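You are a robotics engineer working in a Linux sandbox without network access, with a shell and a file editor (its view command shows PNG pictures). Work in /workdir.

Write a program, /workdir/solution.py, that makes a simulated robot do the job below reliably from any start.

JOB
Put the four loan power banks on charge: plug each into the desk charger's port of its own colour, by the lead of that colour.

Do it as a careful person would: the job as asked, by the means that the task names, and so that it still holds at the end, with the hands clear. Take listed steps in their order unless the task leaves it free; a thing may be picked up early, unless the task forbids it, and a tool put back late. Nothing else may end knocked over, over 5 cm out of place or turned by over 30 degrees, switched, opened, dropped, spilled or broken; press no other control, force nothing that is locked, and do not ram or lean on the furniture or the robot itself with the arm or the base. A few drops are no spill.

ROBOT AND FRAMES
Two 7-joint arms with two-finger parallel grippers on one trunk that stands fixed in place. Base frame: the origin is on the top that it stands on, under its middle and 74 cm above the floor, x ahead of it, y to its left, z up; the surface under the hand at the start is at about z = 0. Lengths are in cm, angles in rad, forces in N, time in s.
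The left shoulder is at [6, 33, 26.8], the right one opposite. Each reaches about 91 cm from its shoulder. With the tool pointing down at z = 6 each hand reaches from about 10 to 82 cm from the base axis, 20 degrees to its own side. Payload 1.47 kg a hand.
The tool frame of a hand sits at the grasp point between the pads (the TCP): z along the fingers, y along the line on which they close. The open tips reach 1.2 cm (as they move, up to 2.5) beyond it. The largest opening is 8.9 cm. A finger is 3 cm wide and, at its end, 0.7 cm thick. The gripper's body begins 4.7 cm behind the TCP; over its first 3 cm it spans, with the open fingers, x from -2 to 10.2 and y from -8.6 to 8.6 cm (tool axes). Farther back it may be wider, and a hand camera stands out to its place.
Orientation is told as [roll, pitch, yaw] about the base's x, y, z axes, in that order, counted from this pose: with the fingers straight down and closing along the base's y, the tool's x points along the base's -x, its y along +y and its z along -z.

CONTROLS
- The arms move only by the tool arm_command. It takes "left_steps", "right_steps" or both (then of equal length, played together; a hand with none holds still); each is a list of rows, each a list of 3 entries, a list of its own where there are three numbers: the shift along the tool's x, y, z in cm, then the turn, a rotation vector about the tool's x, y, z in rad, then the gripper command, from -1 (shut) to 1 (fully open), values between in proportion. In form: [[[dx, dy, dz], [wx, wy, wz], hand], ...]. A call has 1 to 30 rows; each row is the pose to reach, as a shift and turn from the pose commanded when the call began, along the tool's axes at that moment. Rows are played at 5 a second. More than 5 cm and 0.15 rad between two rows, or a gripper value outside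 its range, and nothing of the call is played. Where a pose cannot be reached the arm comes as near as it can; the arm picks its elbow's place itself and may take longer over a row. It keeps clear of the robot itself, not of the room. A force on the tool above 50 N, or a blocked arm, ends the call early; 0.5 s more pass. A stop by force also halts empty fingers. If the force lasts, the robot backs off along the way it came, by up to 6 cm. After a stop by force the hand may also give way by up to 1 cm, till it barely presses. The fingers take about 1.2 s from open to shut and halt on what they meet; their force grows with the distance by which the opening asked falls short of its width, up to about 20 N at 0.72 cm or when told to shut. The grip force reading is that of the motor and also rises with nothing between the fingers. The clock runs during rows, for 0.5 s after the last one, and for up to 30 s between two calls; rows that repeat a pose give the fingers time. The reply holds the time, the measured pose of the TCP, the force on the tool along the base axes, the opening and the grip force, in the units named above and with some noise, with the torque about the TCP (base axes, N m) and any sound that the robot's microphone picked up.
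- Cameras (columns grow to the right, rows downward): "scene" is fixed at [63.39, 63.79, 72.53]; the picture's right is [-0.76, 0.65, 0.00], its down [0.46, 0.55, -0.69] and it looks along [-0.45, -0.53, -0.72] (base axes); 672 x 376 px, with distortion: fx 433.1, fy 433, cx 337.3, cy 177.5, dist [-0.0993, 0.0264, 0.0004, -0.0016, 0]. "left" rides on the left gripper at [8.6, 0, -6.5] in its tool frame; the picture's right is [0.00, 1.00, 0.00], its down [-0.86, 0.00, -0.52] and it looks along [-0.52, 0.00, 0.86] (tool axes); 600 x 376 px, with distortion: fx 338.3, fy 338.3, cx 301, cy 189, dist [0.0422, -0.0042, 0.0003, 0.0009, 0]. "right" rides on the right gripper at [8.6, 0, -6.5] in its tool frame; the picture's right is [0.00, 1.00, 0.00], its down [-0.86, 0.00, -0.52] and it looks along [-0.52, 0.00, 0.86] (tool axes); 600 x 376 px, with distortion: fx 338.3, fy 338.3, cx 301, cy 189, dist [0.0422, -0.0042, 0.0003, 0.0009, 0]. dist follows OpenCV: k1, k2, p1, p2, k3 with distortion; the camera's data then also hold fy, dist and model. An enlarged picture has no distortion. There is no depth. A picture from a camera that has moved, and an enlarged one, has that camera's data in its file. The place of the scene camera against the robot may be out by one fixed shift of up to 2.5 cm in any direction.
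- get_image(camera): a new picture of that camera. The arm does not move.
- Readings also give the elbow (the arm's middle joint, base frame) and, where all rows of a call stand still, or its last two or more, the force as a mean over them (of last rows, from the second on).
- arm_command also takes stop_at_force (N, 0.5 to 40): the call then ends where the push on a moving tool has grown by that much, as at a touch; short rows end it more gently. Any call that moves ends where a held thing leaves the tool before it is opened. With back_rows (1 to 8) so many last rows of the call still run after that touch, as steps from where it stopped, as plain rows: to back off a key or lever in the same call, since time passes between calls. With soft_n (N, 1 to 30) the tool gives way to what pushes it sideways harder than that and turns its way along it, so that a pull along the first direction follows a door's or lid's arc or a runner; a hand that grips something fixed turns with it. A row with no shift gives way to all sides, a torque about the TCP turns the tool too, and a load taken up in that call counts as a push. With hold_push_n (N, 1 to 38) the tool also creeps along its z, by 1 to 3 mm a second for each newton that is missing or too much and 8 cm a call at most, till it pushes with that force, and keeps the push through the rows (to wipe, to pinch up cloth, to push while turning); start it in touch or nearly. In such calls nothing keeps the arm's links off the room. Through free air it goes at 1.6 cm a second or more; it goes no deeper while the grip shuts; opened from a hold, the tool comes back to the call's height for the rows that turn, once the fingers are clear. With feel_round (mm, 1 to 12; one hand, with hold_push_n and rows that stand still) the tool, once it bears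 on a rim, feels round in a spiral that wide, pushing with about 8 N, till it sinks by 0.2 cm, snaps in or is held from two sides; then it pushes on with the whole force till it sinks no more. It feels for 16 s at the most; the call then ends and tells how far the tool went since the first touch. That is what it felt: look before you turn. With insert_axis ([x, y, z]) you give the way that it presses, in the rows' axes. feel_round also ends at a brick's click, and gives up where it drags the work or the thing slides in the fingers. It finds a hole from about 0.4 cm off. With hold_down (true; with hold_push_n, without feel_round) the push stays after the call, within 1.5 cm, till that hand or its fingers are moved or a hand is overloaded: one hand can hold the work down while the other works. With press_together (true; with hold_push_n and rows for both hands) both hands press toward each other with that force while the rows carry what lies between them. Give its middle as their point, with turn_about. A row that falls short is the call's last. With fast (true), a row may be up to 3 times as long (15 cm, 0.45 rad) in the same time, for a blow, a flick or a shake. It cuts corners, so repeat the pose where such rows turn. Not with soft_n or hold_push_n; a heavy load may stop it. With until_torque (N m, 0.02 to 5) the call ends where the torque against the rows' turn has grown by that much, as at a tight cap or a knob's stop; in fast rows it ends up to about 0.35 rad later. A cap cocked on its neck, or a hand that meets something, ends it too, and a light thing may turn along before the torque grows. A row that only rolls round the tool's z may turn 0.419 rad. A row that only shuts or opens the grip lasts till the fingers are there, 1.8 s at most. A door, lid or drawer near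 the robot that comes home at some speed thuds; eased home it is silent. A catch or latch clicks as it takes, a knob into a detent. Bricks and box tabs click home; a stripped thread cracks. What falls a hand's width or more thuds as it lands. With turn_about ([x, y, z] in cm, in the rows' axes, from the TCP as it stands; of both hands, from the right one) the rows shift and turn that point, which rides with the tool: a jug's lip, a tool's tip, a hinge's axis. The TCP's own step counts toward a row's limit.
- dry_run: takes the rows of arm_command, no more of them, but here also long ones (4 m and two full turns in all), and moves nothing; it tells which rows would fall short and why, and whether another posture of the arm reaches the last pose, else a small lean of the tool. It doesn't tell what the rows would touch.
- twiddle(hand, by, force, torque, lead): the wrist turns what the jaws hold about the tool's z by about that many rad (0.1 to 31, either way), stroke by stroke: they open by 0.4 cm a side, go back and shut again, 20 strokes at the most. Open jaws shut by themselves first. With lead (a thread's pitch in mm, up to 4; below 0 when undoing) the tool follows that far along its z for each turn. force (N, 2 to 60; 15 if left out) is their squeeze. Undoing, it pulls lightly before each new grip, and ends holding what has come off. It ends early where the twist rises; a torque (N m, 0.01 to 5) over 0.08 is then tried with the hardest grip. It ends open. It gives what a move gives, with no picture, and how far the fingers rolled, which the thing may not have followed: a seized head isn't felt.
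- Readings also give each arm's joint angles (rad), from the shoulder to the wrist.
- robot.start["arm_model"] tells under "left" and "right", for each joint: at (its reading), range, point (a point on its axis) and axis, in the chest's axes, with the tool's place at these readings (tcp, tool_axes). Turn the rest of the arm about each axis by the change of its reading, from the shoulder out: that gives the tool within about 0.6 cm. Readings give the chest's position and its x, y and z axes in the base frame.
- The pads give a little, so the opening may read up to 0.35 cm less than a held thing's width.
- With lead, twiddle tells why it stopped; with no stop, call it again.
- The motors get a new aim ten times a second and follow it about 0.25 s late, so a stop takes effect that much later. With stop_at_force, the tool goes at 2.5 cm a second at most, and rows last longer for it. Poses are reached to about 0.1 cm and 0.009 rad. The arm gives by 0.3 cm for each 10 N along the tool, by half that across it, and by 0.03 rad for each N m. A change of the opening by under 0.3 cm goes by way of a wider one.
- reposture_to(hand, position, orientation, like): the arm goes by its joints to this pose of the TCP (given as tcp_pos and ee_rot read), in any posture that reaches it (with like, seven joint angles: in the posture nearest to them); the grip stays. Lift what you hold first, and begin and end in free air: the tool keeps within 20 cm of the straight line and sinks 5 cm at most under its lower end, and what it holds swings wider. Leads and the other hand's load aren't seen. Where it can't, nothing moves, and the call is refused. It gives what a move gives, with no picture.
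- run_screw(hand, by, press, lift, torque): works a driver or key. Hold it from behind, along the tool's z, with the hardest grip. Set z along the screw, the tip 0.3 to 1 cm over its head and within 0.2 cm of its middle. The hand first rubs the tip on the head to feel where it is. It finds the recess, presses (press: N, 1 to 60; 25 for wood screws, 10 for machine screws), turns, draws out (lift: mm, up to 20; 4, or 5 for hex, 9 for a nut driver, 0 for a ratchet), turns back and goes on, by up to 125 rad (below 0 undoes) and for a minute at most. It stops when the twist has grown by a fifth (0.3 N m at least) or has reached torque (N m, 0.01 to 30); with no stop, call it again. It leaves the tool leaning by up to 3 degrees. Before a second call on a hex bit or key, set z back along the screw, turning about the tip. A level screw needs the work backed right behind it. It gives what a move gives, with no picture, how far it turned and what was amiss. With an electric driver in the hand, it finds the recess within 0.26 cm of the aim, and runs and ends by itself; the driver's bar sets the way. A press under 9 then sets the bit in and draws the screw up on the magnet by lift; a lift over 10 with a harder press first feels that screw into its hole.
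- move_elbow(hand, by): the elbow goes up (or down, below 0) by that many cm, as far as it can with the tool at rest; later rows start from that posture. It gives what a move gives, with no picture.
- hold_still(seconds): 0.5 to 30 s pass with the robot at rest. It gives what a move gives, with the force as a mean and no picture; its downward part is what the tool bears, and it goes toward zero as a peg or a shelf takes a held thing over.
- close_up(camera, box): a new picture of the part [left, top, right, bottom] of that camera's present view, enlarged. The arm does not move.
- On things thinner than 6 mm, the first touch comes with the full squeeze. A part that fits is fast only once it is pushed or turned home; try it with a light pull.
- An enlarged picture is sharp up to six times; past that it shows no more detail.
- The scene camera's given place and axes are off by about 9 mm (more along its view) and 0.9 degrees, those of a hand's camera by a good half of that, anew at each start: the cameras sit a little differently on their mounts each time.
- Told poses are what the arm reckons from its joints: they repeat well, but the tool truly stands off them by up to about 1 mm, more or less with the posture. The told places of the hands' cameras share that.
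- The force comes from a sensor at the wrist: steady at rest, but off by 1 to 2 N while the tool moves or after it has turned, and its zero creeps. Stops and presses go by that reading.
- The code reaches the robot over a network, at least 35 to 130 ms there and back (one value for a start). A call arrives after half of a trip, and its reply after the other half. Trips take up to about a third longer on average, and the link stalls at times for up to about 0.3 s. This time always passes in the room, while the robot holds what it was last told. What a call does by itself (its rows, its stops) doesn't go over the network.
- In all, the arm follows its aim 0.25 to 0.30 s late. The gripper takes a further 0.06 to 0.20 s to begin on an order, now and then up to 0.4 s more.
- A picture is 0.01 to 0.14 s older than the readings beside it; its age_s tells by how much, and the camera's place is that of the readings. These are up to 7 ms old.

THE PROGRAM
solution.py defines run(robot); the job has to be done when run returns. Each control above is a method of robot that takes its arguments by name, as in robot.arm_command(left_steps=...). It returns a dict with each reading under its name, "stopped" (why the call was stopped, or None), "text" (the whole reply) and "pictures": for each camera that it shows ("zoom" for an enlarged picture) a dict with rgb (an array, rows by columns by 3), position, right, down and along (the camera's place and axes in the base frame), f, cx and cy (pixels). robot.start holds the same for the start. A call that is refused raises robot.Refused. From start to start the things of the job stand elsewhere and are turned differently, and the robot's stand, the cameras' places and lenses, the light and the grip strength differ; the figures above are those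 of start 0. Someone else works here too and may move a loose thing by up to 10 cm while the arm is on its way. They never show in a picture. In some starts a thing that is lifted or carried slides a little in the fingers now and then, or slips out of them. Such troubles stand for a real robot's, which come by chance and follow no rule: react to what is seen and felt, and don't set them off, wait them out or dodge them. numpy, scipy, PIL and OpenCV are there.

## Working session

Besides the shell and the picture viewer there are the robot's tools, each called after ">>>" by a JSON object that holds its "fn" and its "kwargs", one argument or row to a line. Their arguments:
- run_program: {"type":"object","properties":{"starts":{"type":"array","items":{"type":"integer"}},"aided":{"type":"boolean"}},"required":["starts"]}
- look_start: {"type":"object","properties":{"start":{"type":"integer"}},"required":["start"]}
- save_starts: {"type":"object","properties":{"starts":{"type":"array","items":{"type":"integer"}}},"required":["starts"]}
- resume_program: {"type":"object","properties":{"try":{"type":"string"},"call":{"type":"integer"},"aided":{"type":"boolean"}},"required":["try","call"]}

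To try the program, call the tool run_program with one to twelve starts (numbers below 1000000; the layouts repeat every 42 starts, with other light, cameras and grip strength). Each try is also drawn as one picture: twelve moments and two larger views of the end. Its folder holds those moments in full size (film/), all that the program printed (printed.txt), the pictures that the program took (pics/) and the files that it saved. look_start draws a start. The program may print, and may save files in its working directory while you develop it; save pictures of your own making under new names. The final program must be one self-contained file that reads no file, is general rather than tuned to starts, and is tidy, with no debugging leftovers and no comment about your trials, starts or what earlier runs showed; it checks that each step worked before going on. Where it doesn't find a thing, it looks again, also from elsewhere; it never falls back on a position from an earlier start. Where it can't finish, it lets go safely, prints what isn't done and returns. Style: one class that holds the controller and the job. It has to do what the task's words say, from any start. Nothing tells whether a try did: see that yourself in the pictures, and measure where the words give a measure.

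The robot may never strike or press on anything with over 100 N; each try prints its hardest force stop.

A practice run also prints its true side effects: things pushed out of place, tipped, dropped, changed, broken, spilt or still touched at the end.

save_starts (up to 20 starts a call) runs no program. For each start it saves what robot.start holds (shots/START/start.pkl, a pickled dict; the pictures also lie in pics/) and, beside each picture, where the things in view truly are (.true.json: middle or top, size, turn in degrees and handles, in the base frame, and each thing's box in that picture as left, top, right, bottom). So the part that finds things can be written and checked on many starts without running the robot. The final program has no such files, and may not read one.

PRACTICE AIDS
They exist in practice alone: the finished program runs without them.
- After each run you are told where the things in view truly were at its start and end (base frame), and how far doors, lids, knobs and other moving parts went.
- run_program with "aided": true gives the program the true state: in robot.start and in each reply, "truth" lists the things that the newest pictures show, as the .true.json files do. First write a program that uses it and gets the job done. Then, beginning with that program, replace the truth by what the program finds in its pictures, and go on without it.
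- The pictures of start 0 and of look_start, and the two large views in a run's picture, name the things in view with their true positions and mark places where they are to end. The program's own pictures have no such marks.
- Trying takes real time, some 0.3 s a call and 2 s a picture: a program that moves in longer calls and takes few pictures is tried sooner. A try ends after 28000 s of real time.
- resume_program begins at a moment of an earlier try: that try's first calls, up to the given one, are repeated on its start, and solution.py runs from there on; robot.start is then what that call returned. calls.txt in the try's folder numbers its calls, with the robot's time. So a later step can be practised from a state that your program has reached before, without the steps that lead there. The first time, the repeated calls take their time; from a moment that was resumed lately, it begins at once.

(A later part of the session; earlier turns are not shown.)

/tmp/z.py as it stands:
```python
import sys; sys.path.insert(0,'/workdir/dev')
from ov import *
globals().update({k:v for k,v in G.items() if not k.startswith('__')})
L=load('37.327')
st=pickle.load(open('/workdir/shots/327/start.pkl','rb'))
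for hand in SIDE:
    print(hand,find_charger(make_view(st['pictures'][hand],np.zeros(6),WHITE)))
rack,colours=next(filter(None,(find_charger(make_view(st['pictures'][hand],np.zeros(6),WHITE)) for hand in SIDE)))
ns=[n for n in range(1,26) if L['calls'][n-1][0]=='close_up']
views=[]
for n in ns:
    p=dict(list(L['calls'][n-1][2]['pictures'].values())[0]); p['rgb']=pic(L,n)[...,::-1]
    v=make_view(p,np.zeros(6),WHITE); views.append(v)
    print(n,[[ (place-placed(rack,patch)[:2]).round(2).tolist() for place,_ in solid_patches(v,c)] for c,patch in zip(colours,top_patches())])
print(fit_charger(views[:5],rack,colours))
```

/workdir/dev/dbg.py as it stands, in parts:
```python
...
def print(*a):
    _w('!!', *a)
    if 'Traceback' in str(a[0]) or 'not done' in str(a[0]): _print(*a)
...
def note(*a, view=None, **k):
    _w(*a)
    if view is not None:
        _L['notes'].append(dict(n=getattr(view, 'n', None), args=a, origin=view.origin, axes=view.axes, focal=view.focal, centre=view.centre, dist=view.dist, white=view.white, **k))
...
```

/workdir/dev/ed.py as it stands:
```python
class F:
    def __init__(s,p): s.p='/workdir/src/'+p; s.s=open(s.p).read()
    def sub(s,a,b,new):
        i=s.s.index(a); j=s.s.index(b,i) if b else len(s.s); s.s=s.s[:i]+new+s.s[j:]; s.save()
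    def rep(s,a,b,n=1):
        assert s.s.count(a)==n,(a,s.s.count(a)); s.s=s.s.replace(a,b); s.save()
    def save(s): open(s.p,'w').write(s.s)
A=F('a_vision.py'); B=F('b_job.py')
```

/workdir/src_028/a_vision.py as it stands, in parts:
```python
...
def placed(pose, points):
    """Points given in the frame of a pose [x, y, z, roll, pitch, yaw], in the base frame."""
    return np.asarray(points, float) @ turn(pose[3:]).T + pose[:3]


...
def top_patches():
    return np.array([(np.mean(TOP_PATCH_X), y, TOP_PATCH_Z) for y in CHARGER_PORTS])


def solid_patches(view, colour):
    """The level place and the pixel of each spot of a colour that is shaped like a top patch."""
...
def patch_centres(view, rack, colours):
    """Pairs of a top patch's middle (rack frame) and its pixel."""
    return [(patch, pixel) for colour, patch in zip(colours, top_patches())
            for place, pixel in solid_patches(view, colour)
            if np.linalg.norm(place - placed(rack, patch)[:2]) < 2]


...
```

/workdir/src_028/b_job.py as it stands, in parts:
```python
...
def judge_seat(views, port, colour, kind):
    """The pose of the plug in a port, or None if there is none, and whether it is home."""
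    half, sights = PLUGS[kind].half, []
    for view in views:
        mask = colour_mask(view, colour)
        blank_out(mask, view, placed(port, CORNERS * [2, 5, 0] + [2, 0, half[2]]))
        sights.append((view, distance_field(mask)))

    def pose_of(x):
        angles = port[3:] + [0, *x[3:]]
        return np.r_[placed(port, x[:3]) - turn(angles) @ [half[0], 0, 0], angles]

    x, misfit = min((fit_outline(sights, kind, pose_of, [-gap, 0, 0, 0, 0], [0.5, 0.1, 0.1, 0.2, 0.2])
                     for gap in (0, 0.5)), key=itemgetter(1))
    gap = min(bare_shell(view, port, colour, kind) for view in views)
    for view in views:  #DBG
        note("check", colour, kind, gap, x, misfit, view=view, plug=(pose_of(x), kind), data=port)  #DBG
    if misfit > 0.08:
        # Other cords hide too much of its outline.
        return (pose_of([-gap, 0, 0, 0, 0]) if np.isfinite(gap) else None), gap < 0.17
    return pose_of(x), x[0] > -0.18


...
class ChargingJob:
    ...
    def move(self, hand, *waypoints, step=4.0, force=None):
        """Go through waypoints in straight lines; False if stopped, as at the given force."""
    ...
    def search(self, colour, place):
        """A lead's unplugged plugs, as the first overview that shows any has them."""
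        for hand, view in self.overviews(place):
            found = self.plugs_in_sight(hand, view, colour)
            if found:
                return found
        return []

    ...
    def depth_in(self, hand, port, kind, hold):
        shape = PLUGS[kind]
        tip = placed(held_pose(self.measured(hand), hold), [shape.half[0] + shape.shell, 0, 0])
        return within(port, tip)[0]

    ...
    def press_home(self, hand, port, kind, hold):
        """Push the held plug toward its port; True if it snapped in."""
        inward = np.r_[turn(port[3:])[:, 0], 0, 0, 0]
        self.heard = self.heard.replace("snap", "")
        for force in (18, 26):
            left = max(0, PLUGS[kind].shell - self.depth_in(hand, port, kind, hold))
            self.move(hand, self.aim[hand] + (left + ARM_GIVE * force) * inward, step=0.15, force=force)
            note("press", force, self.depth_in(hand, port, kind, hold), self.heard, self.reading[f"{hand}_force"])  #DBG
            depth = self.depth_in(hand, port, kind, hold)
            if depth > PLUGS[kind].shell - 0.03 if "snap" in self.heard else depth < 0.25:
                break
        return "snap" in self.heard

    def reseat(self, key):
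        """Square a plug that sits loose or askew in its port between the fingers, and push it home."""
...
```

```bash
cd /workdir && cat > /tmp/p.py <<'E'
import re,glob,numpy as np
rows=[]
for f in sorted(glob.glob('/workdir/runs/0[23][4-7]_*/notes.txt')):
    press=[];seat={}
    for l in open(f):
        m=re.search(r'press (\d+) (\S+) (.*?)\[(.*)\]',l)
        if m: press.append((int(m[1]),float(m[2]),m[3].strip(),eval(m[4])))
        m=re.search(r'seated (\w+) (\w+)',l)
        if m: seat[m[1],m[2]]=press[-2:] if press[-1][0]==26 else press[-1:]
        m=re.search(r'check (\w+) (\w+) (\S+) \[\s*(\S+)',l)
        if m and (m[1],m[2]) in seat: rows.append((float(m[4]),f.split('/')[3],m[1],m[2],seat.pop((m[1],m[2]))))
rows.sort()
for r in rows[:25]: print(r)
print(len(rows))
F=np.array([r[4][-1][3][0] for r in rows]); X=np.array([r[0] for r in rows])
for lo,hi in ((-40,-10),(-10,-4),(-4,-1),(-1,0),(0,1),(1,2),(2,10)):
    m=(F>=lo)&(F<hi); print(lo,hi,m.sum(),np.percentile(X[m],[0,10,50,90]) if m.any() else '')
E
python3 /tmp/p.py
```

```text
(-0.135, '037_start373', 'yellow', 'wide', [(18, 1.2, 'snap', (3.1, 3.1, -4.1))])
(-0.067, '024_start112', 'yellow', 'wide', [(18, 1.172, 'snap', (2.9, 1.8, -2.6))])
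(-0.067, '024_start93', 'yellow', 'wide', [(18, 1.173, 'snap', (3.6, 2.1, -3.2))])
(-0.06, '037_start345', 'blue', 'wide', [(18, 1.224, 'snap', (5.0, -2.6, -5.3))])
(-0.041, '024_start92', 'yellow', 'wide', [(18, 1.215, 'snap', (3.1, 1.4, -3.4))])
(-0.04, '025_start131', 'green', 'wide', [(18, 1.196, 'snap', (5.7, 1.8, -4.6))])
(-0.031, '027_start409118', 'green', 'wide', [(18, 1.224, 'snap', (4.5, 2.3, -3.4))])
(-0.023, '025_start148', 'yellow', 'wide', [(18, 1.221, 'snap', (4.3, 1.6, -2.6))])
(-0.019, '037_start449', 'red', 'small', [(18, 0.767, 'snap', (-1.1, -0.2, -0.3))])
(-0.013, '024_start118', 'yellow', 'wide', [(18, 1.491, 'snap', (-16.3, 0.7, 2.6))])
(-0.012, '037_start48302', 'yellow', 'small', [(18, 0.439, '', (-1.9, -1.1, 2.3)), (26, 0.86, 'snap', (-0.6, -0.2, 0.5))])
(-0.01, '025_start159', 'green', 'small', [(18, 0.624, 'snap', (1.3, 0.1, -3.8)), (26, 0.715, 'snap', (0.6, 0.8, -5.7))])
(-0.002, '037_start48302', 'red', 'wide', [(18, 1.286, 'snap', (-0.9, -0.2, 0.4))])
(0.0, '027_start771204', 'yellow', 'wide', [(18, 1.074, 'snap', (4.2, 1.5, -2.7)), (26, 1.367, 'snap', (-23.6, -6.7, 6.5))])
(0.002, '027_start771204', 'red', 'wide', [(18, 1.273, 'snap', (-1.0, 0.3, -0.2))])
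(0.004, '037_start427', 'red', 'wide', [(18, 1.189, 'snap', (-0.7, -0.6, -1.9))])
(0.005, '024_start92', 'red', 'wide', [(18, 1.239, 'snap', (4.3, 1.7, -4.4))])
(0.006, '037_start373', 'red', 'small', [(18, 0.601, 'snap', (1.2, -0.2, -0.2)), (26, 0.942, 'snap', (0.3, 0.2, 0.1))])
(0.007, '037_start427', 'yellow', 'wide', [(18, 1.214, 'snap', (-0.9, 0.5, 0.3))])
(0.01, '024_start103', 'yellow', 'wide', [(18, 1.29, 'snap', (5.5, 3.5, -4.8))])
(0.011, '024_start103', 'red', 'wide', [(18, 1.247, 'snap', (-1.2, 0.1, -0.8))])
(0.011, '025_start136', 'green', 'small', [(18, 0.796, 'snap', (-1.5, -0.6, -0.3))])
(0.011, '025_start136', 'green', 'wide', [(18, 1.311, 'snap', (-0.2, 0.1, 0.3))])
(0.012, '037_start315', 'blue', 'small', [(18, 0.744, 'snap', (-0.8, -1.8, -0.8))])
(0.012, '037_start449', 'red', 'wide', [(18, 1.026, '', (2.9, 1.4, -2.1)), (26, 1.257, 'snap', (-0.1, 0.5, -3.3))])
345
-40 -10 8 [-0.013  -0.0039  0.024   0.0354]
-10 -4 0 
-4 -1 147 [-0.019  0.019  0.031  0.044]
-1 0 109 [-0.012  0.016  0.031  0.045]
0 1 45 [-0.01    0.0176  0.03    0.041 ]
1 2 11 [0.017 0.018 0.026 0.033]
2 10 25 [-0.135  -0.0642  0.02    0.0372]
```

```bash
cd /workdir && PYTHONPATH=dev python3 - <<'E'
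from ed import *
A.rep('''    """Pairs of a top patch's middle (rack frame) and its pixel."""
    return [(patch, pixel) for colour, patch in zip(colours, top_patches())
            for place, pixel in solid_patches(view, colour)
            if np.linalg.norm(place - placed(rack, patch)[:2]) < 2]
''','''    """Pairs of a top patch's middle (rack frame) and its pixel, given a rough pose of the rack."""
    for colour, patch in zip(colours, top_patches()):
        spots = [(np.linalg.norm(place - placed(rack, patch)[:2]), pixel)
                 for place, pixel in solid_patches(view, colour)]
        distance, pixel = min(spots, key=itemgetter(0), default=(np.inf, None))
        if distance < 6:
            yield patch, pixel
''')
B.rep('''                break
        return "snap" in self.heard
''','''                break
        if "snap" not in self.heard:
            return False
        # As the hand gives way after a stop, it may draw the plug back a little.
        pull = inward[:3] @ self.reading[f"{hand}_force"]
        self.move(hand, self.aim[hand] + np.clip(0.15 + 0.05 * pull, 0, 0.4) * inward, step=0.15)
        note("settle", pull, self.depth_in(hand, port, kind, hold), self.reading[f"{hand}_force"])  #DBG
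        return True
''')
B.rep("x[0] > -0.18","x[0] > -0.11")
E
python3 /tmp/z.py | tail -3; dev/build.sh; cat dev/build.sh; ls dev
```

```text
23 [[[1.92, -0.73]], [[1.96, -0.69]], [[2.01, -0.65]], [[2.05, -0.61]]]
25 [[[1.65, -1.69]], [[1.66, -1.56]], [[1.68, -1.46]], [[1.69, -1.35]]]
(array([ 0.059, -0.792, -0.408, -0.014, -0.008,  0.006]), array([42.421,  0.005,  4.165,  0.   ,  0.   ,  0.   ]))
#!/bin/bash
cd /workdir
if [ "$1" = final ]; then cat src/a_vision.py src/b_job.py | grep -v '#DBG' > solution.py
else cat src/a_vision.py src/b_job.py dev/dbg.py $1 > solution.py; fi
python3 -c "import ast;ast.parse(open('solution.py').read())"
base.py
build.sh
cl.py
dbg.py
dist.py
ed.py
final_026.py
fit1.py
fit2.py
fit3.py
geo.py
hds.py
hev.py
hpv.py
hv.py
iv.py
layouts.pkl
lint.py
lm.py
mont.py
nt.sh
ov.py
ovs.py
p0.npy
pv.py
screen.py
story.py
summ.py
t.py
t2.py
t3.py
t4.py
th.py
thsum.py
ti.py
top.py
track.py
tv.py
vis.py
x1.py
x2.py
x3.py
x4.py
```

>>> {"fn": "run_program", "kwargs": {
  "starts": [327,373,309,326,439,357,379,421,355,334,396,375],
  "aided": true
}}

```text
start 327: the program ran to its end; ended at 476 s after 389 calls; force stops 0; side effects: none; picture: runs/038_start327/film.png
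truly, at the start (base frame, cm): blue charging lead middle [38.4, 44.2, 0.2]; wide blue plug middle [49.9, 41.2, 0.5], turned -119.0 degrees; small blue plug middle [46.9, 36.1, 0.4], turned -119.0 degrees; red charging lead middle [32.8, 12.6, 0.2]; wide red plug middle [33.9, 24.5, 0.5], turned -20.0 degrees; small red plug middle [39.5, 22.3, 0.4], turned -20.0 degrees; yellow charging lead middle [36.1, -2.9, 0.2]; wide yellow plug middle [40.2, -14.8, 0.5], turned 174.0 degrees; small yellow plug middle [34.2, -13.9, 0.4], turned 174.0 degrees; green charging lead middle [31.2, -46.9, 0.2]; wide green plug middle [41.7, -41.1, 0.5], turned -76.0 degrees; small green plug middle [43.0, -46.9, 0.4], turned -76.0 degrees
truly, at the end (base frame, cm): blue charging lead middle [30.3, -10.2, 1.8]; wide blue plug middle [41.8, -5.1, 4.2], turned -90.0 degrees; small blue plug middle [41.6, -14.5, 4.2], turned -90.0 degrees; red charging lead middle [35.6, 11.4, 2.6]; wide red plug middle [41.8, 1.7, 4.2], turned -90.0 degrees; small red plug middle [41.6, 23.5, 4.2], turned -90.0 degrees; yellow charging lead middle [34.4, 13.9, 1.9]; wide yellow plug middle [41.8, 5.1, 4.2], turned -90.0 degrees; small yellow plug middle [41.6, 14.5, 4.2], turned -90.0 degrees; green charging lead middle [30.7, -12.5, 1.6]; wide green plug middle [41.8, -1.7, 4.2], turned -90.0 degrees; small green plug middle [41.6, -23.5, 4.2], turned -90.0 degrees
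seated 8 real 765 cpu 20

start 373: the program ran to its end; ended at 476 s after 373 calls; force stops 0; side effects: none; picture: runs/038_start373/film.png
truly, at the start (base frame, cm): blue charging lead middle [21.8, 46.5, 0.2]; wide blue plug middle [31.8, 53.1, 0.5], turned -71.0 degrees; small blue plug middle [33.6, 47.4, 0.4], turned -71.0 degrees; red charging lead middle [39.6, 26.8, 2.5]; wide red plug middle [32.9, 35.8, 0.5], turned 39.0 degrees; small red plug middle [37.7, 39.4, 0.4], turned 39.0 degrees; yellow charging lead middle [29.6, 12.3, 0.2]; wide yellow plug middle [33.7, 1.0, 0.5], turned -175.0 degrees; small yellow plug middle [27.7, 0.7, 0.4], turned -175.0 degrees; green charging lead middle [21.9, -22.7, 0.2]; wide green plug middle [32.5, -17.2, 0.5], turned -77.0 degrees; small green plug middle [33.7, -23.1, 0.4], turned -77.0 degrees
truly, at the end (base frame, cm): blue charging lead middle [30.3, -0.1, 1.8]; wide blue plug middle [41.8, 4.9, 4.2], turned -90.0 degrees; small blue plug middle [41.6, -4.5, 4.2], turned -90.0 degrees; red charging lead middle [34.0, 20.1, 2.0]; wide red plug middle [41.8, 11.7, 4.2], turned -90.0 degrees; small red plug middle [41.6, 33.5, 4.1], turned 90.0 degrees; yellow charging lead middle [32.6, 20.6, 1.7]; wide yellow plug middle [41.7, 15.1, 4.2], turned -90.0 degrees; small yellow plug middle [41.6, 24.5, 4.2], turned -90.0 degrees; green charging lead middle [30.7, -2.4, 1.7]; wide green plug middle [41.8, 8.3, 4.2], turned -90.0 degrees; small green plug middle [41.6, -13.5, 4.2], turned -90.0 degrees
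seated 8 real 760 cpu 18

start 309: the program ran to its end; ended at 392 s after 329 calls; force stops 0; side effects: none; picture: runs/038_start309/film.png
truly, at the start (base frame, cm): blue charging lead middle [22.3, 35.6, 0.2]; wide blue plug middle [34.2, 34.3, 0.5], turned -111.0 degrees; small blue plug middle [31.9, 28.8, 0.4], turned -111.0 degrees; red charging lead middle [32.6, 8.0, 0.2]; wide red plug middle [27.8, 19.0, 0.5], turned 9.0 degrees; small red plug middle [33.8, 19.8, 0.4], turned 9.0 degrees; yellow charging lead middle [25.9, -10.6, 0.2]; wide yellow plug middle [31.5, -21.2, 0.5], turned -167.0 degrees; small yellow plug middle [25.7, -22.4, 0.4], turned -167.0 degrees; green charging lead middle [26.4, -38.0, 0.2]; wide green plug middle [37.3, -33.1, 0.5], turned -80.0 degrees; small green plug middle [38.1, -39.1, 0.4], turned -80.0 degrees
truly, at the end (base frame, cm): blue charging lead middle [30.2, -14.4, 1.8]; wide blue plug middle [41.8, -10.1, 4.2], turned -90.0 degrees; small blue plug middle [41.6, -19.5, 4.2], turned -90.0 degrees; red charging lead middle [34.5, 6.7, 2.4]; wide red plug middle [41.8, -3.3, 4.2], turned -90.0 degrees; small red plug middle [41.6, 18.5, 4.2], turned -90.0 degrees; yellow charging lead middle [32.4, 2.3, 2.7]; wide yellow plug middle [41.8, 0.1, 4.2], turned -90.0 degrees; small yellow plug middle [41.6, 9.5, 4.2], turned -90.0 degrees; green charging lead middle [30.7, -17.5, 1.6]; wide green plug middle [41.8, -6.7, 4.2], turned -90.0 degrees; small green plug middle [41.6, -28.5, 4.2], turned -90.0 degrees
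seated 8 real 597 cpu 17

start 326: the program ran to its end; ended at 481 s after 366 calls; force stops 0; side effects: none; picture: runs/038_start326/film.png
truly, at the start (base frame, cm): blue charging lead middle [27.6, 53.0, 0.2]; wide blue plug middle [38.6, 48.3, 0.5], turned -128.0 degrees; small blue plug middle [34.8, 43.7, 0.4], turned -128.0 degrees; red charging lead middle [15.7, 9.2, 0.3]; wide red plug middle [17.6, 21.0, 0.5], turned -24.0 degrees; small red plug middle [23.1, 18.5, 0.4], turned -23.0 degrees; yellow charging lead middle [14.3, 7.3, 0.3]; wide yellow plug middle [21.7, -2.4, 0.5], turned -160.0 degrees; small yellow plug middle [15.5, -4.0, 0.4], turned -154.0 degrees; green charging lead middle [41.6, -42.9, 0.2]; wide green plug middle [50.9, -35.3, 0.5], turned -65.0 degrees; small green plug middle [53.3, -40.9, 0.4], turned -65.0 degrees
truly, at the end (base frame, cm): blue charging lead middle [35.2, -8.8, 3.7]; wide blue plug middle [41.8, -0.1, 4.2], turned -90.0 degrees; small blue plug middle [41.6, -9.5, 4.2], turned 90.0 degrees; red charging lead middle [35.2, 15.8, 2.2]; wide red plug middle [41.8, 6.7, 4.2], turned -90.0 degrees; small red plug middle [41.6, 28.5, 4.2], turned -90.0 degrees; yellow charging lead middle [32.1, 12.7, 2.6]; wide yellow plug middle [41.8, 10.1, 4.2], turned -90.0 degrees; small yellow plug middle [41.6, 19.5, 4.2], turned -90.0 degrees; green charging lead middle [30.7, -7.5, 1.7]; wide green plug middle [41.8, 3.3, 4.2], turned -90.0 degrees; small green plug middle [41.6, -18.5, 4.2], turned -90.0 degrees
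seated 8 real 734 cpu 22

start 439: the program ran to its end; ended at 447 s after 366 calls; force stops 0; side effects: none; picture: runs/038_start439/film.png
truly, at the start (base frame, cm): blue charging lead middle [32.1, 57.3, 0.2]; wide blue plug middle [43.8, 54.6, 0.5], turned -118.0 degrees; small blue plug middle [40.9, 49.4, 0.4], turned -118.0 degrees; red charging lead middle [34.1, 19.0, 0.2]; wide red plug middle [31.1, 30.8, 0.5], turned 2.0 degrees; small red plug middle [37.1, 30.3, 0.4], turned -2.0 degrees; yellow charging lead middle [33.6, 7.5, 0.3]; wide yellow plug middle [33.1, -4.2, 0.5], turned 166.0 degrees; small yellow plug middle [27.5, -2.9, 0.4], turned 166.0 degrees; green charging lead middle [35.4, -33.0, 0.2]; wide green plug middle [47.4, -33.5, 0.5], turned -107.0 degrees; small green plug middle [45.5, -39.1, 0.4], turned -107.0 degrees
truly, at the end (base frame, cm): blue charging lead middle [30.3, -0.1, 1.8]; wide blue plug middle [41.8, 4.9, 4.2], turned -90.0 degrees; small blue plug middle [41.6, -4.5, 4.2], turned -90.0 degrees; red charging lead middle [35.4, 21.5, 2.7]; wide red plug middle [41.8, 11.7, 4.2], turned -90.0 degrees; small red plug middle [41.6, 33.5, 4.2], turned -90.0 degrees; yellow charging lead middle [33.8, 23.6, 2.0]; wide yellow plug middle [41.8, 15.1, 4.2], turned -90.0 degrees; small yellow plug middle [41.6, 24.5, 4.2], turned -90.0 degrees; green charging lead middle [30.7, -2.6, 1.6]; wide green plug middle [41.8, 8.3, 4.2], turned -90.0 degrees; small green plug middle [41.6, -13.5, 4.2], turned -90.0 degrees
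seated 8 real 735 cpu 20

start 357: the program ran to its end; ended at 494 s after 406 calls; force stops 0; side effects: none; picture: runs/038_start357/film.png
truly, at the start (base frame, cm): blue charging lead middle [44.4, 49.2, 0.2]; wide blue plug middle [55.3, 54.1, 0.5], turned -80.0 degrees; small blue plug middle [56.1, 48.1, 0.4], turned -80.0 degrees; red charging lead middle [34.6, 14.4, 0.2]; wide red plug middle [28.8, 24.9, 0.5], turned 14.0 degrees; small red plug middle [34.7, 26.2, 0.4], turned 14.0 degrees; yellow charging lead middle [34.3, 7.2, 0.4]; wide yellow plug middle [39.2, 0.6, 0.5], turned 149.0 degrees; small yellow plug middle [34.1, 3.8, 0.4], turned 149.0 degrees; green charging lead middle [33.0, -23.0, 0.2]; wide green plug middle [44.5, -26.5, 0.5], turned -122.0 degrees; small green plug middle [41.2, -31.5, 0.4], turned -122.0 degrees
truly, at the end (base frame, cm): blue charging lead middle [30.3, -0.3, 1.8]; wide blue plug middle [41.8, 4.9, 4.2], turned -90.0 degrees; small blue plug middle [41.6, -4.5, 4.2], turned -90.0 degrees; red charging lead middle [34.1, 19.9, 2.4]; wide red plug middle [41.8, 11.7, 4.2], turned -90.0 degrees; small red plug middle [41.6, 33.5, 4.2], turned -90.0 degrees; yellow charging lead middle [35.7, 18.2, 2.7]; wide yellow plug middle [41.8, 15.1, 4.2], turned -90.0 degrees; small yellow plug middle [41.6, 24.5, 4.2], turned -90.0 degrees; green charging lead middle [30.7, -2.5, 1.6]; wide green plug middle [41.8, 8.3, 4.2], turned -90.0 degrees; small green plug middle [41.6, -13.5, 4.2], turned -90.0 degrees
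seated 8 real 814 cpu 21

start 379: the program ran to its end; ended at 469 s after 363 calls; force stops 0; side effects: none; picture: runs/038_start379/film.png
truly, at the start (base frame, cm): blue charging lead middle [21.1, 30.4, 0.2]; wide blue plug middle [32.8, 32.9, 0.5], turned -92.0 degrees; small blue plug middle [32.4, 26.9, 0.4], turned -92.0 degrees; red charging lead middle [36.1, -3.2, 0.2]; wide red plug middle [32.6, 7.7, 0.5], turned 15.0 degrees; small red plug middle [38.5, 9.0, 0.4], turned 15.0 degrees; yellow charging lead middle [36.5, -18.7, 0.2]; wide yellow plug middle [39.1, -31.3, 0.5], turned 159.0 degrees; small yellow plug middle [33.5, -29.0, 0.4], turned 159.0 degrees; green charging lead middle [20.6, -52.3, 0.2]; wide green plug middle [28.1, -42.9, 0.5], turned -53.0 degrees; small green plug middle [31.5, -47.8, 0.4], turned -53.0 degrees
truly, at the end (base frame, cm): blue charging lead middle [30.1, -19.1, 1.8]; wide blue plug middle [41.7, -15.1, 4.2], turned -90.0 degrees; small blue plug middle [41.6, -24.5, 4.2], turned -90.0 degrees; red charging lead middle [33.7, 0.2, 2.7]; wide red plug middle [41.8, -8.3, 4.2], turned -90.0 degrees; small red plug middle [41.6, 13.5, 4.2], turned -90.0 degrees; yellow charging lead middle [32.0, -0.5, 2.1]; wide yellow plug middle [41.8, -4.9, 4.2], turned -90.0 degrees; small yellow plug middle [41.6, 4.5, 4.2], turned -90.0 degrees; green charging lead middle [30.7, -22.8, 1.6]; wide green plug middle [41.8, -11.7, 4.2], turned -90.0 degrees; small green plug middle [41.6, -33.5, 4.2], turned -90.0 degrees
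seated 8 real 703 cpu 18

start 421: the program ran to its end; ended at 473 s after 362 calls; force stops 0; side effects: none; picture: runs/038_start421/film.png
truly, at the start (base frame, cm): blue charging lead middle [21.1, 30.4, 0.2]; wide blue plug middle [32.8, 32.9, 0.5], turned -92.0 degrees; small blue plug middle [32.4, 26.9, 0.4], turned -92.0 degrees; red charging lead middle [36.1, -3.2, 0.2]; wide red plug middle [32.6, 7.7, 0.5], turned 15.0 degrees; small red plug middle [38.5, 9.0, 0.4], turned 15.0 degrees; yellow charging lead middle [36.5, -18.7, 0.2]; wide yellow plug middle [39.1, -31.3, 0.5], turned 159.0 degrees; small yellow plug middle [33.5, -29.0, 0.4], turned 159.0 degrees; green charging lead middle [20.6, -52.3, 0.2]; wide green plug middle [28.1, -42.9, 0.5], turned -53.0 degrees; small green plug middle [31.5, -47.8, 0.4], turned -53.0 degrees
truly, at the end (base frame, cm): blue charging lead middle [30.1, -18.9, 1.8]; wide blue plug middle [41.7, -15.1, 4.2], turned -90.0 degrees; small blue plug middle [41.6, -24.5, 4.2], turned -90.0 degrees; red charging lead middle [33.7, 0.2, 2.7]; wide red plug middle [41.8, -8.3, 4.2], turned -91.0 degrees; small red plug middle [41.6, 13.5, 4.2], turned -90.0 degrees; yellow charging lead middle [32.0, -0.6, 2.1]; wide yellow plug middle [41.8, -4.9, 4.2], turned -90.0 degrees; small yellow plug middle [41.6, 4.5, 4.2], turned -90.0 degrees; green charging lead middle [30.7, -22.7, 1.6]; wide green plug middle [41.8, -11.7, 4.2], turned -90.0 degrees; small green plug middle [41.6, -33.5, 4.2], turned -90.0 degrees
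seated 8 real 680 cpu 18

start 355: the program ran to its end; ended at 487 s after 393 calls; force stops 0; side effects: none; picture: runs/038_start355/film.png
truly, at the start (base frame, cm): blue charging lead middle [32.1, 57.3, 0.2]; wide blue plug middle [43.8, 54.6, 0.5], turned -118.0 degrees; small blue plug middle [40.9, 49.4, 0.4], turned -118.0 degrees; red charging lead middle [34.1, 19.0, 0.2]; wide red plug middle [31.1, 30.8, 0.5], turned 2.0 degrees; small red plug middle [37.1, 30.3, 0.4], turned -2.0 degrees; yellow charging lead middle [33.6, 7.5, 0.3]; wide yellow plug middle [33.1, -4.2, 0.5], turned 166.0 degrees; small yellow plug middle [27.5, -2.9, 0.4], turned 166.0 degrees; green charging lead middle [35.4, -33.0, 0.2]; wide green plug middle [47.4, -33.5, 0.5], turned -107.0 degrees; small green plug middle [45.5, -39.1, 0.4], turned -107.0 degrees
truly, at the end (base frame, cm): blue charging lead middle [30.3, -0.2, 1.8]; wide blue plug middle [41.8, 4.9, 4.2], turned -90.0 degrees; small blue plug middle [41.6, -4.5, 4.2], turned -90.0 degrees; red charging lead middle [35.5, 21.5, 2.6]; wide red plug middle [41.8, 11.7, 4.2], turned -91.0 degrees; small red plug middle [41.6, 33.5, 4.2], turned -90.0 degrees; yellow charging lead middle [33.9, 23.6, 1.9]; wide yellow plug middle [41.8, 15.1, 4.2], turned -90.0 degrees; small yellow plug middle [41.6, 24.5, 4.2], turned -90.0 degrees; green charging lead middle [30.7, -2.5, 1.6]; wide green plug middle [41.8, 8.3, 4.2], turned -90.0 degrees; small green plug middle [41.6, -13.5, 4.2], turned -90.0 degrees
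seated 8 real 789 cpu 22

start 334: the program ran to its end; ended at 434 s after 364 calls; force stops 0; side effects: none; picture: runs/038_start334/film.png
truly, at the start (base frame, cm): blue charging lead middle [29.8, 37.6, 0.2]; wide blue plug middle [40.3, 43.3, 0.5], turned -76.0 degrees; small blue plug middle [41.6, 37.4, 0.4], turned -76.0 degrees; red charging lead middle [32.1, 0.3, 0.2]; wide red plug middle [25.7, 10.4, 0.5], turned 18.0 degrees; small red plug middle [31.4, 12.1, 0.4], turned 18.0 degrees; yellow charging lead middle [36.3, 0.0, 0.4]; wide yellow plug middle [33.6, -12.8, 0.5], turned 149.0 degrees; small yellow plug middle [28.5, -9.6, 0.4], turned 149.0 degrees; green charging lead middle [32.0, -37.2, 0.2]; wide green plug middle [43.6, -34.5, 0.5], turned -92.0 degrees; small green plug middle [43.3, -40.5, 0.4], turned -92.0 degrees
truly, at the end (base frame, cm): blue charging lead middle [30.3, -10.1, 1.8]; wide blue plug middle [41.8, -5.1, 4.2], turned -90.0 degrees; small blue plug middle [41.6, -14.5, 4.2], turned -90.0 degrees; red charging lead middle [37.6, 11.5, 2.6]; wide red plug middle [41.8, 1.7, 4.2], turned -90.0 degrees; small red plug middle [41.6, 23.5, 4.2], turned -90.0 degrees; yellow charging lead middle [33.2, 14.5, 2.0]; wide yellow plug middle [41.8, 5.1, 4.2], turned -90.0 degrees; small yellow plug middle [41.6, 14.5, 4.2], turned -90.0 degrees; green charging lead middle [30.7, -12.5, 1.6]; wide green plug middle [41.8, -1.7, 4.2], turned -90.0 degrees; small green plug middle [41.6, -23.5, 4.2], turned -90.0 degrees
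seated 8 real 672 cpu 19

start 396: the program ran to its end; ended at 351 s after 315 calls; force stops 0; side effects: none; picture: runs/038_start396/film.png
truly, at the start (base frame, cm): blue charging lead middle [27.5, 41.8, 0.2]; wide blue plug middle [35.9, 50.3, 0.5], turned -59.0 degrees; small blue plug middle [38.8, 45.1, 0.4], turned -59.0 degrees; red charging lead middle [26.0, 8.5, 0.3]; wide red plug middle [28.0, 20.4, 0.5], turned -25.0 degrees; small red plug middle [33.3, 17.7, 0.4], turned -25.0 degrees; yellow charging lead middle [29.2, 0.9, 0.3]; wide yellow plug middle [27.1, -11.0, 0.5], turned 154.0 degrees; small yellow plug middle [21.8, -8.2, 0.4], turned 154.0 degrees; green charging lead middle [24.8, -28.3, 0.2]; wide green plug middle [36.5, -25.8, 0.5], turned -93.0 degrees; small green plug middle [36.0, -31.8, 0.4], turned -93.0 degrees
truly, at the end (base frame, cm): blue charging lead middle [30.2, -4.9, 1.8]; wide blue plug middle [41.8, -0.1, 4.2], turned -90.0 degrees; small blue plug middle [41.6, -9.5, 4.2], turned -90.0 degrees; red charging lead middle [34.5, 17.0, 3.5]; wide red plug middle [41.8, 6.7, 4.2], turned -90.0 degrees; small red plug middle [41.6, 28.5, 4.2], turned -90.0 degrees; yellow charging lead middle [34.2, 19.4, 2.7]; wide yellow plug middle [41.7, 10.1, 4.2], turned -90.0 degrees; small yellow plug middle [41.6, 19.5, 4.2], turned -90.0 degrees; green charging lead middle [30.7, -7.4, 1.6]; wide green plug middle [41.8, 3.3, 4.2], turned -90.0 degrees; small green plug middle [41.6, -18.5, 4.2], turned -90.0 degrees
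seated 8 real 551 cpu 15

start 375: the program ran to its end; ended at 457 s after 360 calls; force stops 0; side effects: none; picture: runs/038_start375/film.png
truly, at the start (base frame, cm): blue charging lead middle [40.1, 45.6, 0.2]; wide blue plug middle [52.1, 46.1, 0.5], turned -102.0 degrees; small blue plug middle [50.6, 40.3, 0.4], turned -102.0 degrees; red charging lead middle [31.1, 14.4, 0.2]; wide red plug middle [33.9, 26.0, 0.5], turned -28.0 degrees; small red plug middle [39.1, 23.1, 0.4], turned -28.0 degrees; yellow charging lead middle [34.8, -16.8, 0.2]; wide yellow plug middle [37.6, -28.5, 0.5], turned 179.0 degrees; small yellow plug middle [31.6, -28.2, 0.4], turned 179.0 degrees; green charging lead middle [39.7, -46.8, 0.2]; wide green plug middle [51.1, -43.1, 0.5], turned -87.0 degrees; small green plug middle [51.2, -49.1, 0.4], turned -87.0 degrees
truly, at the end (base frame, cm): blue charging lead middle [30.3, -10.2, 1.8]; wide blue plug middle [41.8, -5.1, 4.2], turned -90.0 degrees; small blue plug middle [41.6, -14.5, 4.2], turned -90.0 degrees; red charging lead middle [34.1, 9.7, 2.4]; wide red plug middle [41.8, 1.7, 4.2], turned -90.0 degrees; small red plug middle [41.6, 23.5, 4.2], turned -90.0 degrees; yellow charging lead middle [32.3, 10.8, 2.0]; wide yellow plug middle [41.8, 5.1, 4.2], turned -90.0 degrees; small yellow plug middle [41.6, 14.5, 4.2], turned -90.0 degrees; green charging lead middle [30.7, -12.4, 1.6]; wide green plug middle [41.8, -1.7, 4.2], turned -90.0 degrees; small green plug middle [41.6, -23.5, 4.2], turned -90.0 degrees
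seated 8 real 725 cpu 20
```

```bash
cd /workdir; python3 dev/story.py 38 | cut -c1-220 | head -60; cat > /tmp/p.py <<'E'
import re,glob,numpy as np,sys
rows=[]
for f in sorted(glob.glob(f'/workdir/runs/{sys.argv[1]}_*/notes.txt')):
    press=[];seat={}
    for l in open(f):
        m=re.search(r'press (\d+) (\S+) (.*?)\[(.*)\]',l)
        if m: press.append((int(m[1]),float(m[2]),m[3].strip(),eval(m[4])))
        m=re.search(r'settle (.*)',l)
        if m: st=m[1]
        m=re.search(r'seated (\w+) (\w+)',l)
        if m: seat[m[1],m[2]]=(press[-1:],st)
        m=re.search(r'check (\w+) (\w+) (\S+) \[\s*(\S+)',l)
        if m and (m[1],m[2]) in seat: rows.append((float(m[4]),f.split('/')[3],m[1],m[2],seat.pop((m[1],m[2]))))
rows.sort()
for r in rows[:12]: print(r)
print(len(rows))
for r in rows:
    if r[4][0][0][3][0]>1.5: print(r)
print(sorted(eval(r[4][1].split(' ',2)[2])[0] for r in rows))
E
python3 /tmp/p.py 038
```

```text
38_start309 392s: rs | rw | yw | ys | 185:gs R x0.8 o1.27 LAY | gw | 243:gs R x0.8 r-0.18 z0.2 o1.27 IN | bs | bw
38_start326 481s: rs | rw | yw | ys | 194:gs R x0.8 o1.27 LAY | gw | 253:gs R x0.8 r-0.18 z0.2 o1.27 IN | 278:bw L x0.8 o1.59 LAY | bw | bs
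38_start327 476s: rw | 100:rs L x2.1 o1.22 LAY | rs | ys | yw | 216:gs R x0.8 o1.3 LAY | gw | 275:gs R x0.8 r-0.16 z0.2 o1.22 IN | 301:bw L x0.8 o1.58 LAY | bs | bw
38_start334 434s: rs | rw | ys | yw | 192:gs R x0.8 o1.28 LAY | gw | 250:gs R x0.8 r0.15 z0.4 o1.28 IN | 276:bw L x0.8 o1.6 LAY | 309:bs L x0.8 lean0.06 r0.27 z0.4 o1.28 IN | bw
38_start355 487s: rs | rw | ys(-0.13, 0.1) | yw | 222:gs R x0.8 r-0.18 z0.3 o1.27 LAY | gw | 282:gs R x0.8 r-0.20 z0.3 o1.27 IN | 308:bw L x0.8 o1.61 LAY | 341:bs L x0.8 lean0.07 r0.29 z0.5 o1.27 IN | bw
38_start357 494s: rs | rw | ys(-0.13, 0.1) | 176:slide yw | 183: <P stopped in row 3 (left hand): the held thing left the tool; the comman> | yw | 237:gs R x0.8 r-0.20 z0.3 o1.29 LAY | gw | 296:gs R x0.8 r-0.16 z0.2 o1.2
38_start373 476s: ys | yw | rw | 162:rs L x0.8 r1.55 z0.8 o0.79 LAY | 186:rs R x0.8 r1.51 z0.9 o0.79 LAY | 228:rs R x2.1 r1.33 z0.8 o0.79 HAND1.27 IN | gw | 289:gs R x0.8 r-0.20 z0.4 o1.24 IN | 321:bs L x0.8 r-0.22 z0.3 
38_start375 457s: rw | rs | yw | ys | 187:gs R x0.8 r-0.17 z0.3 o1.29 LAY | gw | gs | 272:bw L x0.8 o1.6 LAY | bs | bw
38_start379 469s: 69:rs L x-1.4 o1.23 LAY | rs | rw | 137:slide yw | yw | ys | 219:gw R x0.8 o1.6 LAY | gs | gw | 308:bs R x0.8 r0.22 z0.3 o1.29 IN | bw
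38_start396 351s: rs | rw | ys | yw | gw | gs | 260:bs L x0.8 r-0.21 z0.4 o1.29 IN | bw
38_start421 473s: 69:rs L x-1.4 o1.24 LAY | rs | rw | 137:slide yw | yw | ys | 219:gw R x0.8 o1.6 LAY | gs | gw | 307:bs R x0.8 r0.24 z0.2 o1.24 IN | bw
38_start439 447s: rs | rw | ys | yw | 194:gs R x0.8 r-0.15 z0.3 o1.29 LAY | gw | gs | 281:bw L x0.8 o1.6 LAY | bs | bw
(-0.073, '038_start421', 'blue', 'wide', ([(18, 1.181, 'snap', (3.7, -2.6, -3.4))], '3.706 1.174 [-1.7, -1.6, -4.3]'))
(-0.009, '038_start373', 'yellow', 'wide', ([(18, 1.274, 'snap', (3.6, 2.0, -2.8))], '3.603 1.266 [0.3, 3.1, -3.3]'))
(-0.005, '038_start421', 'red', 'wide', ([(18, 1.236, 'snap', (5.0, -1.7, -2.7))], '5.004 1.239 [-0.1, -0.5, 0.2]'))
(-0.003, '038_start379', 'blue', 'wide', ([(18, 1.194, 'snap', (5.4, -3.9, -4.2))], '5.394 1.201 [0.5, -3.1, -3.9]'))
(0.005, '038_start396', 'yellow', 'wide', ([(18, 1.238, 'snap', (4.4, 2.5, -4.3))], '4.4 1.235 [0.1, 0.8, -2.3]'))
(0.011, '038_start396', 'green', 'small', ([(18, 0.76, 'snap', (-1.5, -0.5, -0.3))], '-1.5 0.755 [-3.0, -1.8, 1.5]'))
(0.014, '038_start396', 'green', 'wide', ([(18, 1.192, 'snap', (4.9, 0.9, -1.7))], '4.9 1.183 [-1.7, -1.4, -1.4]'))
(0.015, '038_start326', 'blue', 'wide', ([(18, 1.254, 'snap', (0.1, -0.3, -2.6))], '0.099 1.25 [-2.9, -0.8, -4.2]'))
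(0.016, '038_start327', 'red', 'wide', ([(18, 1.275, 'snap', (-1.3, 0.3, -0.5))], '-1.3 1.27 [-3.1, -0.5, -1.6]'))
(0.016, '038_start421', 'red', 'small', ([(18, 0.725, 'snap', (-1.4, 0.1, -0.6))], '-1.4 0.719 [-2.4, -0.8, -2.3]'))
(0.016, '038_start421', 'yellow', 'wide', ([(18, 1.185, 'snap', (-1.1, -0.3, -0.5))], '-1.1 1.19 [-2.4, 0.1, -2.5]'))
(0.017, '038_start326', 'green', 'wide', ([(18, 1.286, 'snap', (-1.3, -0.4, -0.2))], '-1.3 1.283 [-2.9, -0.1, -2.4]'))
96
(-0.073, '038_start421', 'blue', 'wide', ([(18, 1.181, 'snap', (3.7, -2.6, -3.4))], '3.706 1.174 [-1.7, -1.6, -4.3]'))
(-0.009, '038_start373', 'yellow', 'wide', ([(18, 1.274, 'snap', (3.6, 2.0, -2.8))], '3.603 1.266 [0.3, 3.1, -3.3]'))
(-0.005, '038_start421', 'red', 'wide', ([(18, 1.236, 'snap', (5.0, -1.7, -2.7))], '5.004 1.239 [-0.1, -0.5, 0.2]'))
(-0.003, '038_start379', 'blue', 'wide', ([(18, 1.194, 'snap', (5.4, -3.9, -4.2))], '5.394 1.201 [0.5, -3.1, -3.9]'))
(0.005, '038_start396', 'yellow', 'wide', ([(18, 1.238, 'snap', (4.4, 2.5, -4.3))], '4.4 1.235 [0.1, 0.8, -2.3]'))
(0.014, '038_start396', 'green', 'wide', ([(18, 1.192, 'snap', (4.9, 0.9, -1.7))], '4.9 1.183 [-1.7, -1.4, -1.4]'))
(0.029, '038_start309', 'green', 'small', ([(18, 0.942, 'snap', (1.7, 0.5, -4.4))], '1.699 0.938 [-3.1, -1.1, -4.9]'))
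(0.034, '038_start421', 'green', 'wide', ([(18, 1.255, 'snap', (5.9, -3.7, -3.8))], '5.909 1.26 [0.4, -2.7, -4.6]'))
(0.05, '038_start373', 'red', 'small', ([(18, 0.815, 'snap', (2.3, -0.3, 0.0))], '2.299 0.808 [-5.0, 0.5, 0.2]'))
[-21.8, -16.1, -15.2, -13.8, -5.0, -5.0, -4.9, -4.9, -4.6, -4.4, -4.2, -4.1, -3.6, -3.4, -3.4, -3.2, -3.2, -3.1, -3.1, -3.1, -3.1, -3.1, -3.0, -3.0, -3.0, -3.0, -3.0, -3.0, -3.0, -3.0, -3.0, -2.9, -2.9, -2.8, -2.8, -2.8, -2.8, -2.8, -2.8, -2.8, -2.8, -2.7, -2.7, -2.7, -2.7, -2.6, -2.6, -2.6, -2.6, -2.6, -2.6, -2.6, -2.5, -2.5, -2.5, -2.5, -2.4, -2.4, -2.4, -2.4, -2.4, -2.4, -2.4, -2.3, -2.3, -2.2, -2.2, -2.2, -2.2, -2.1, -2.1, -2.1, -2.0, -1.9, -1.9, -1.8, -1.7, -1.7, -1.6, -1.6, -1.5, -1.5, -1.4, -1.0, -0.9, -0.8, -0.8, -0.7, -0.6, -0.1, 0.1, 0.2, 0.3, 0.4, 0.5, 2.1]
```

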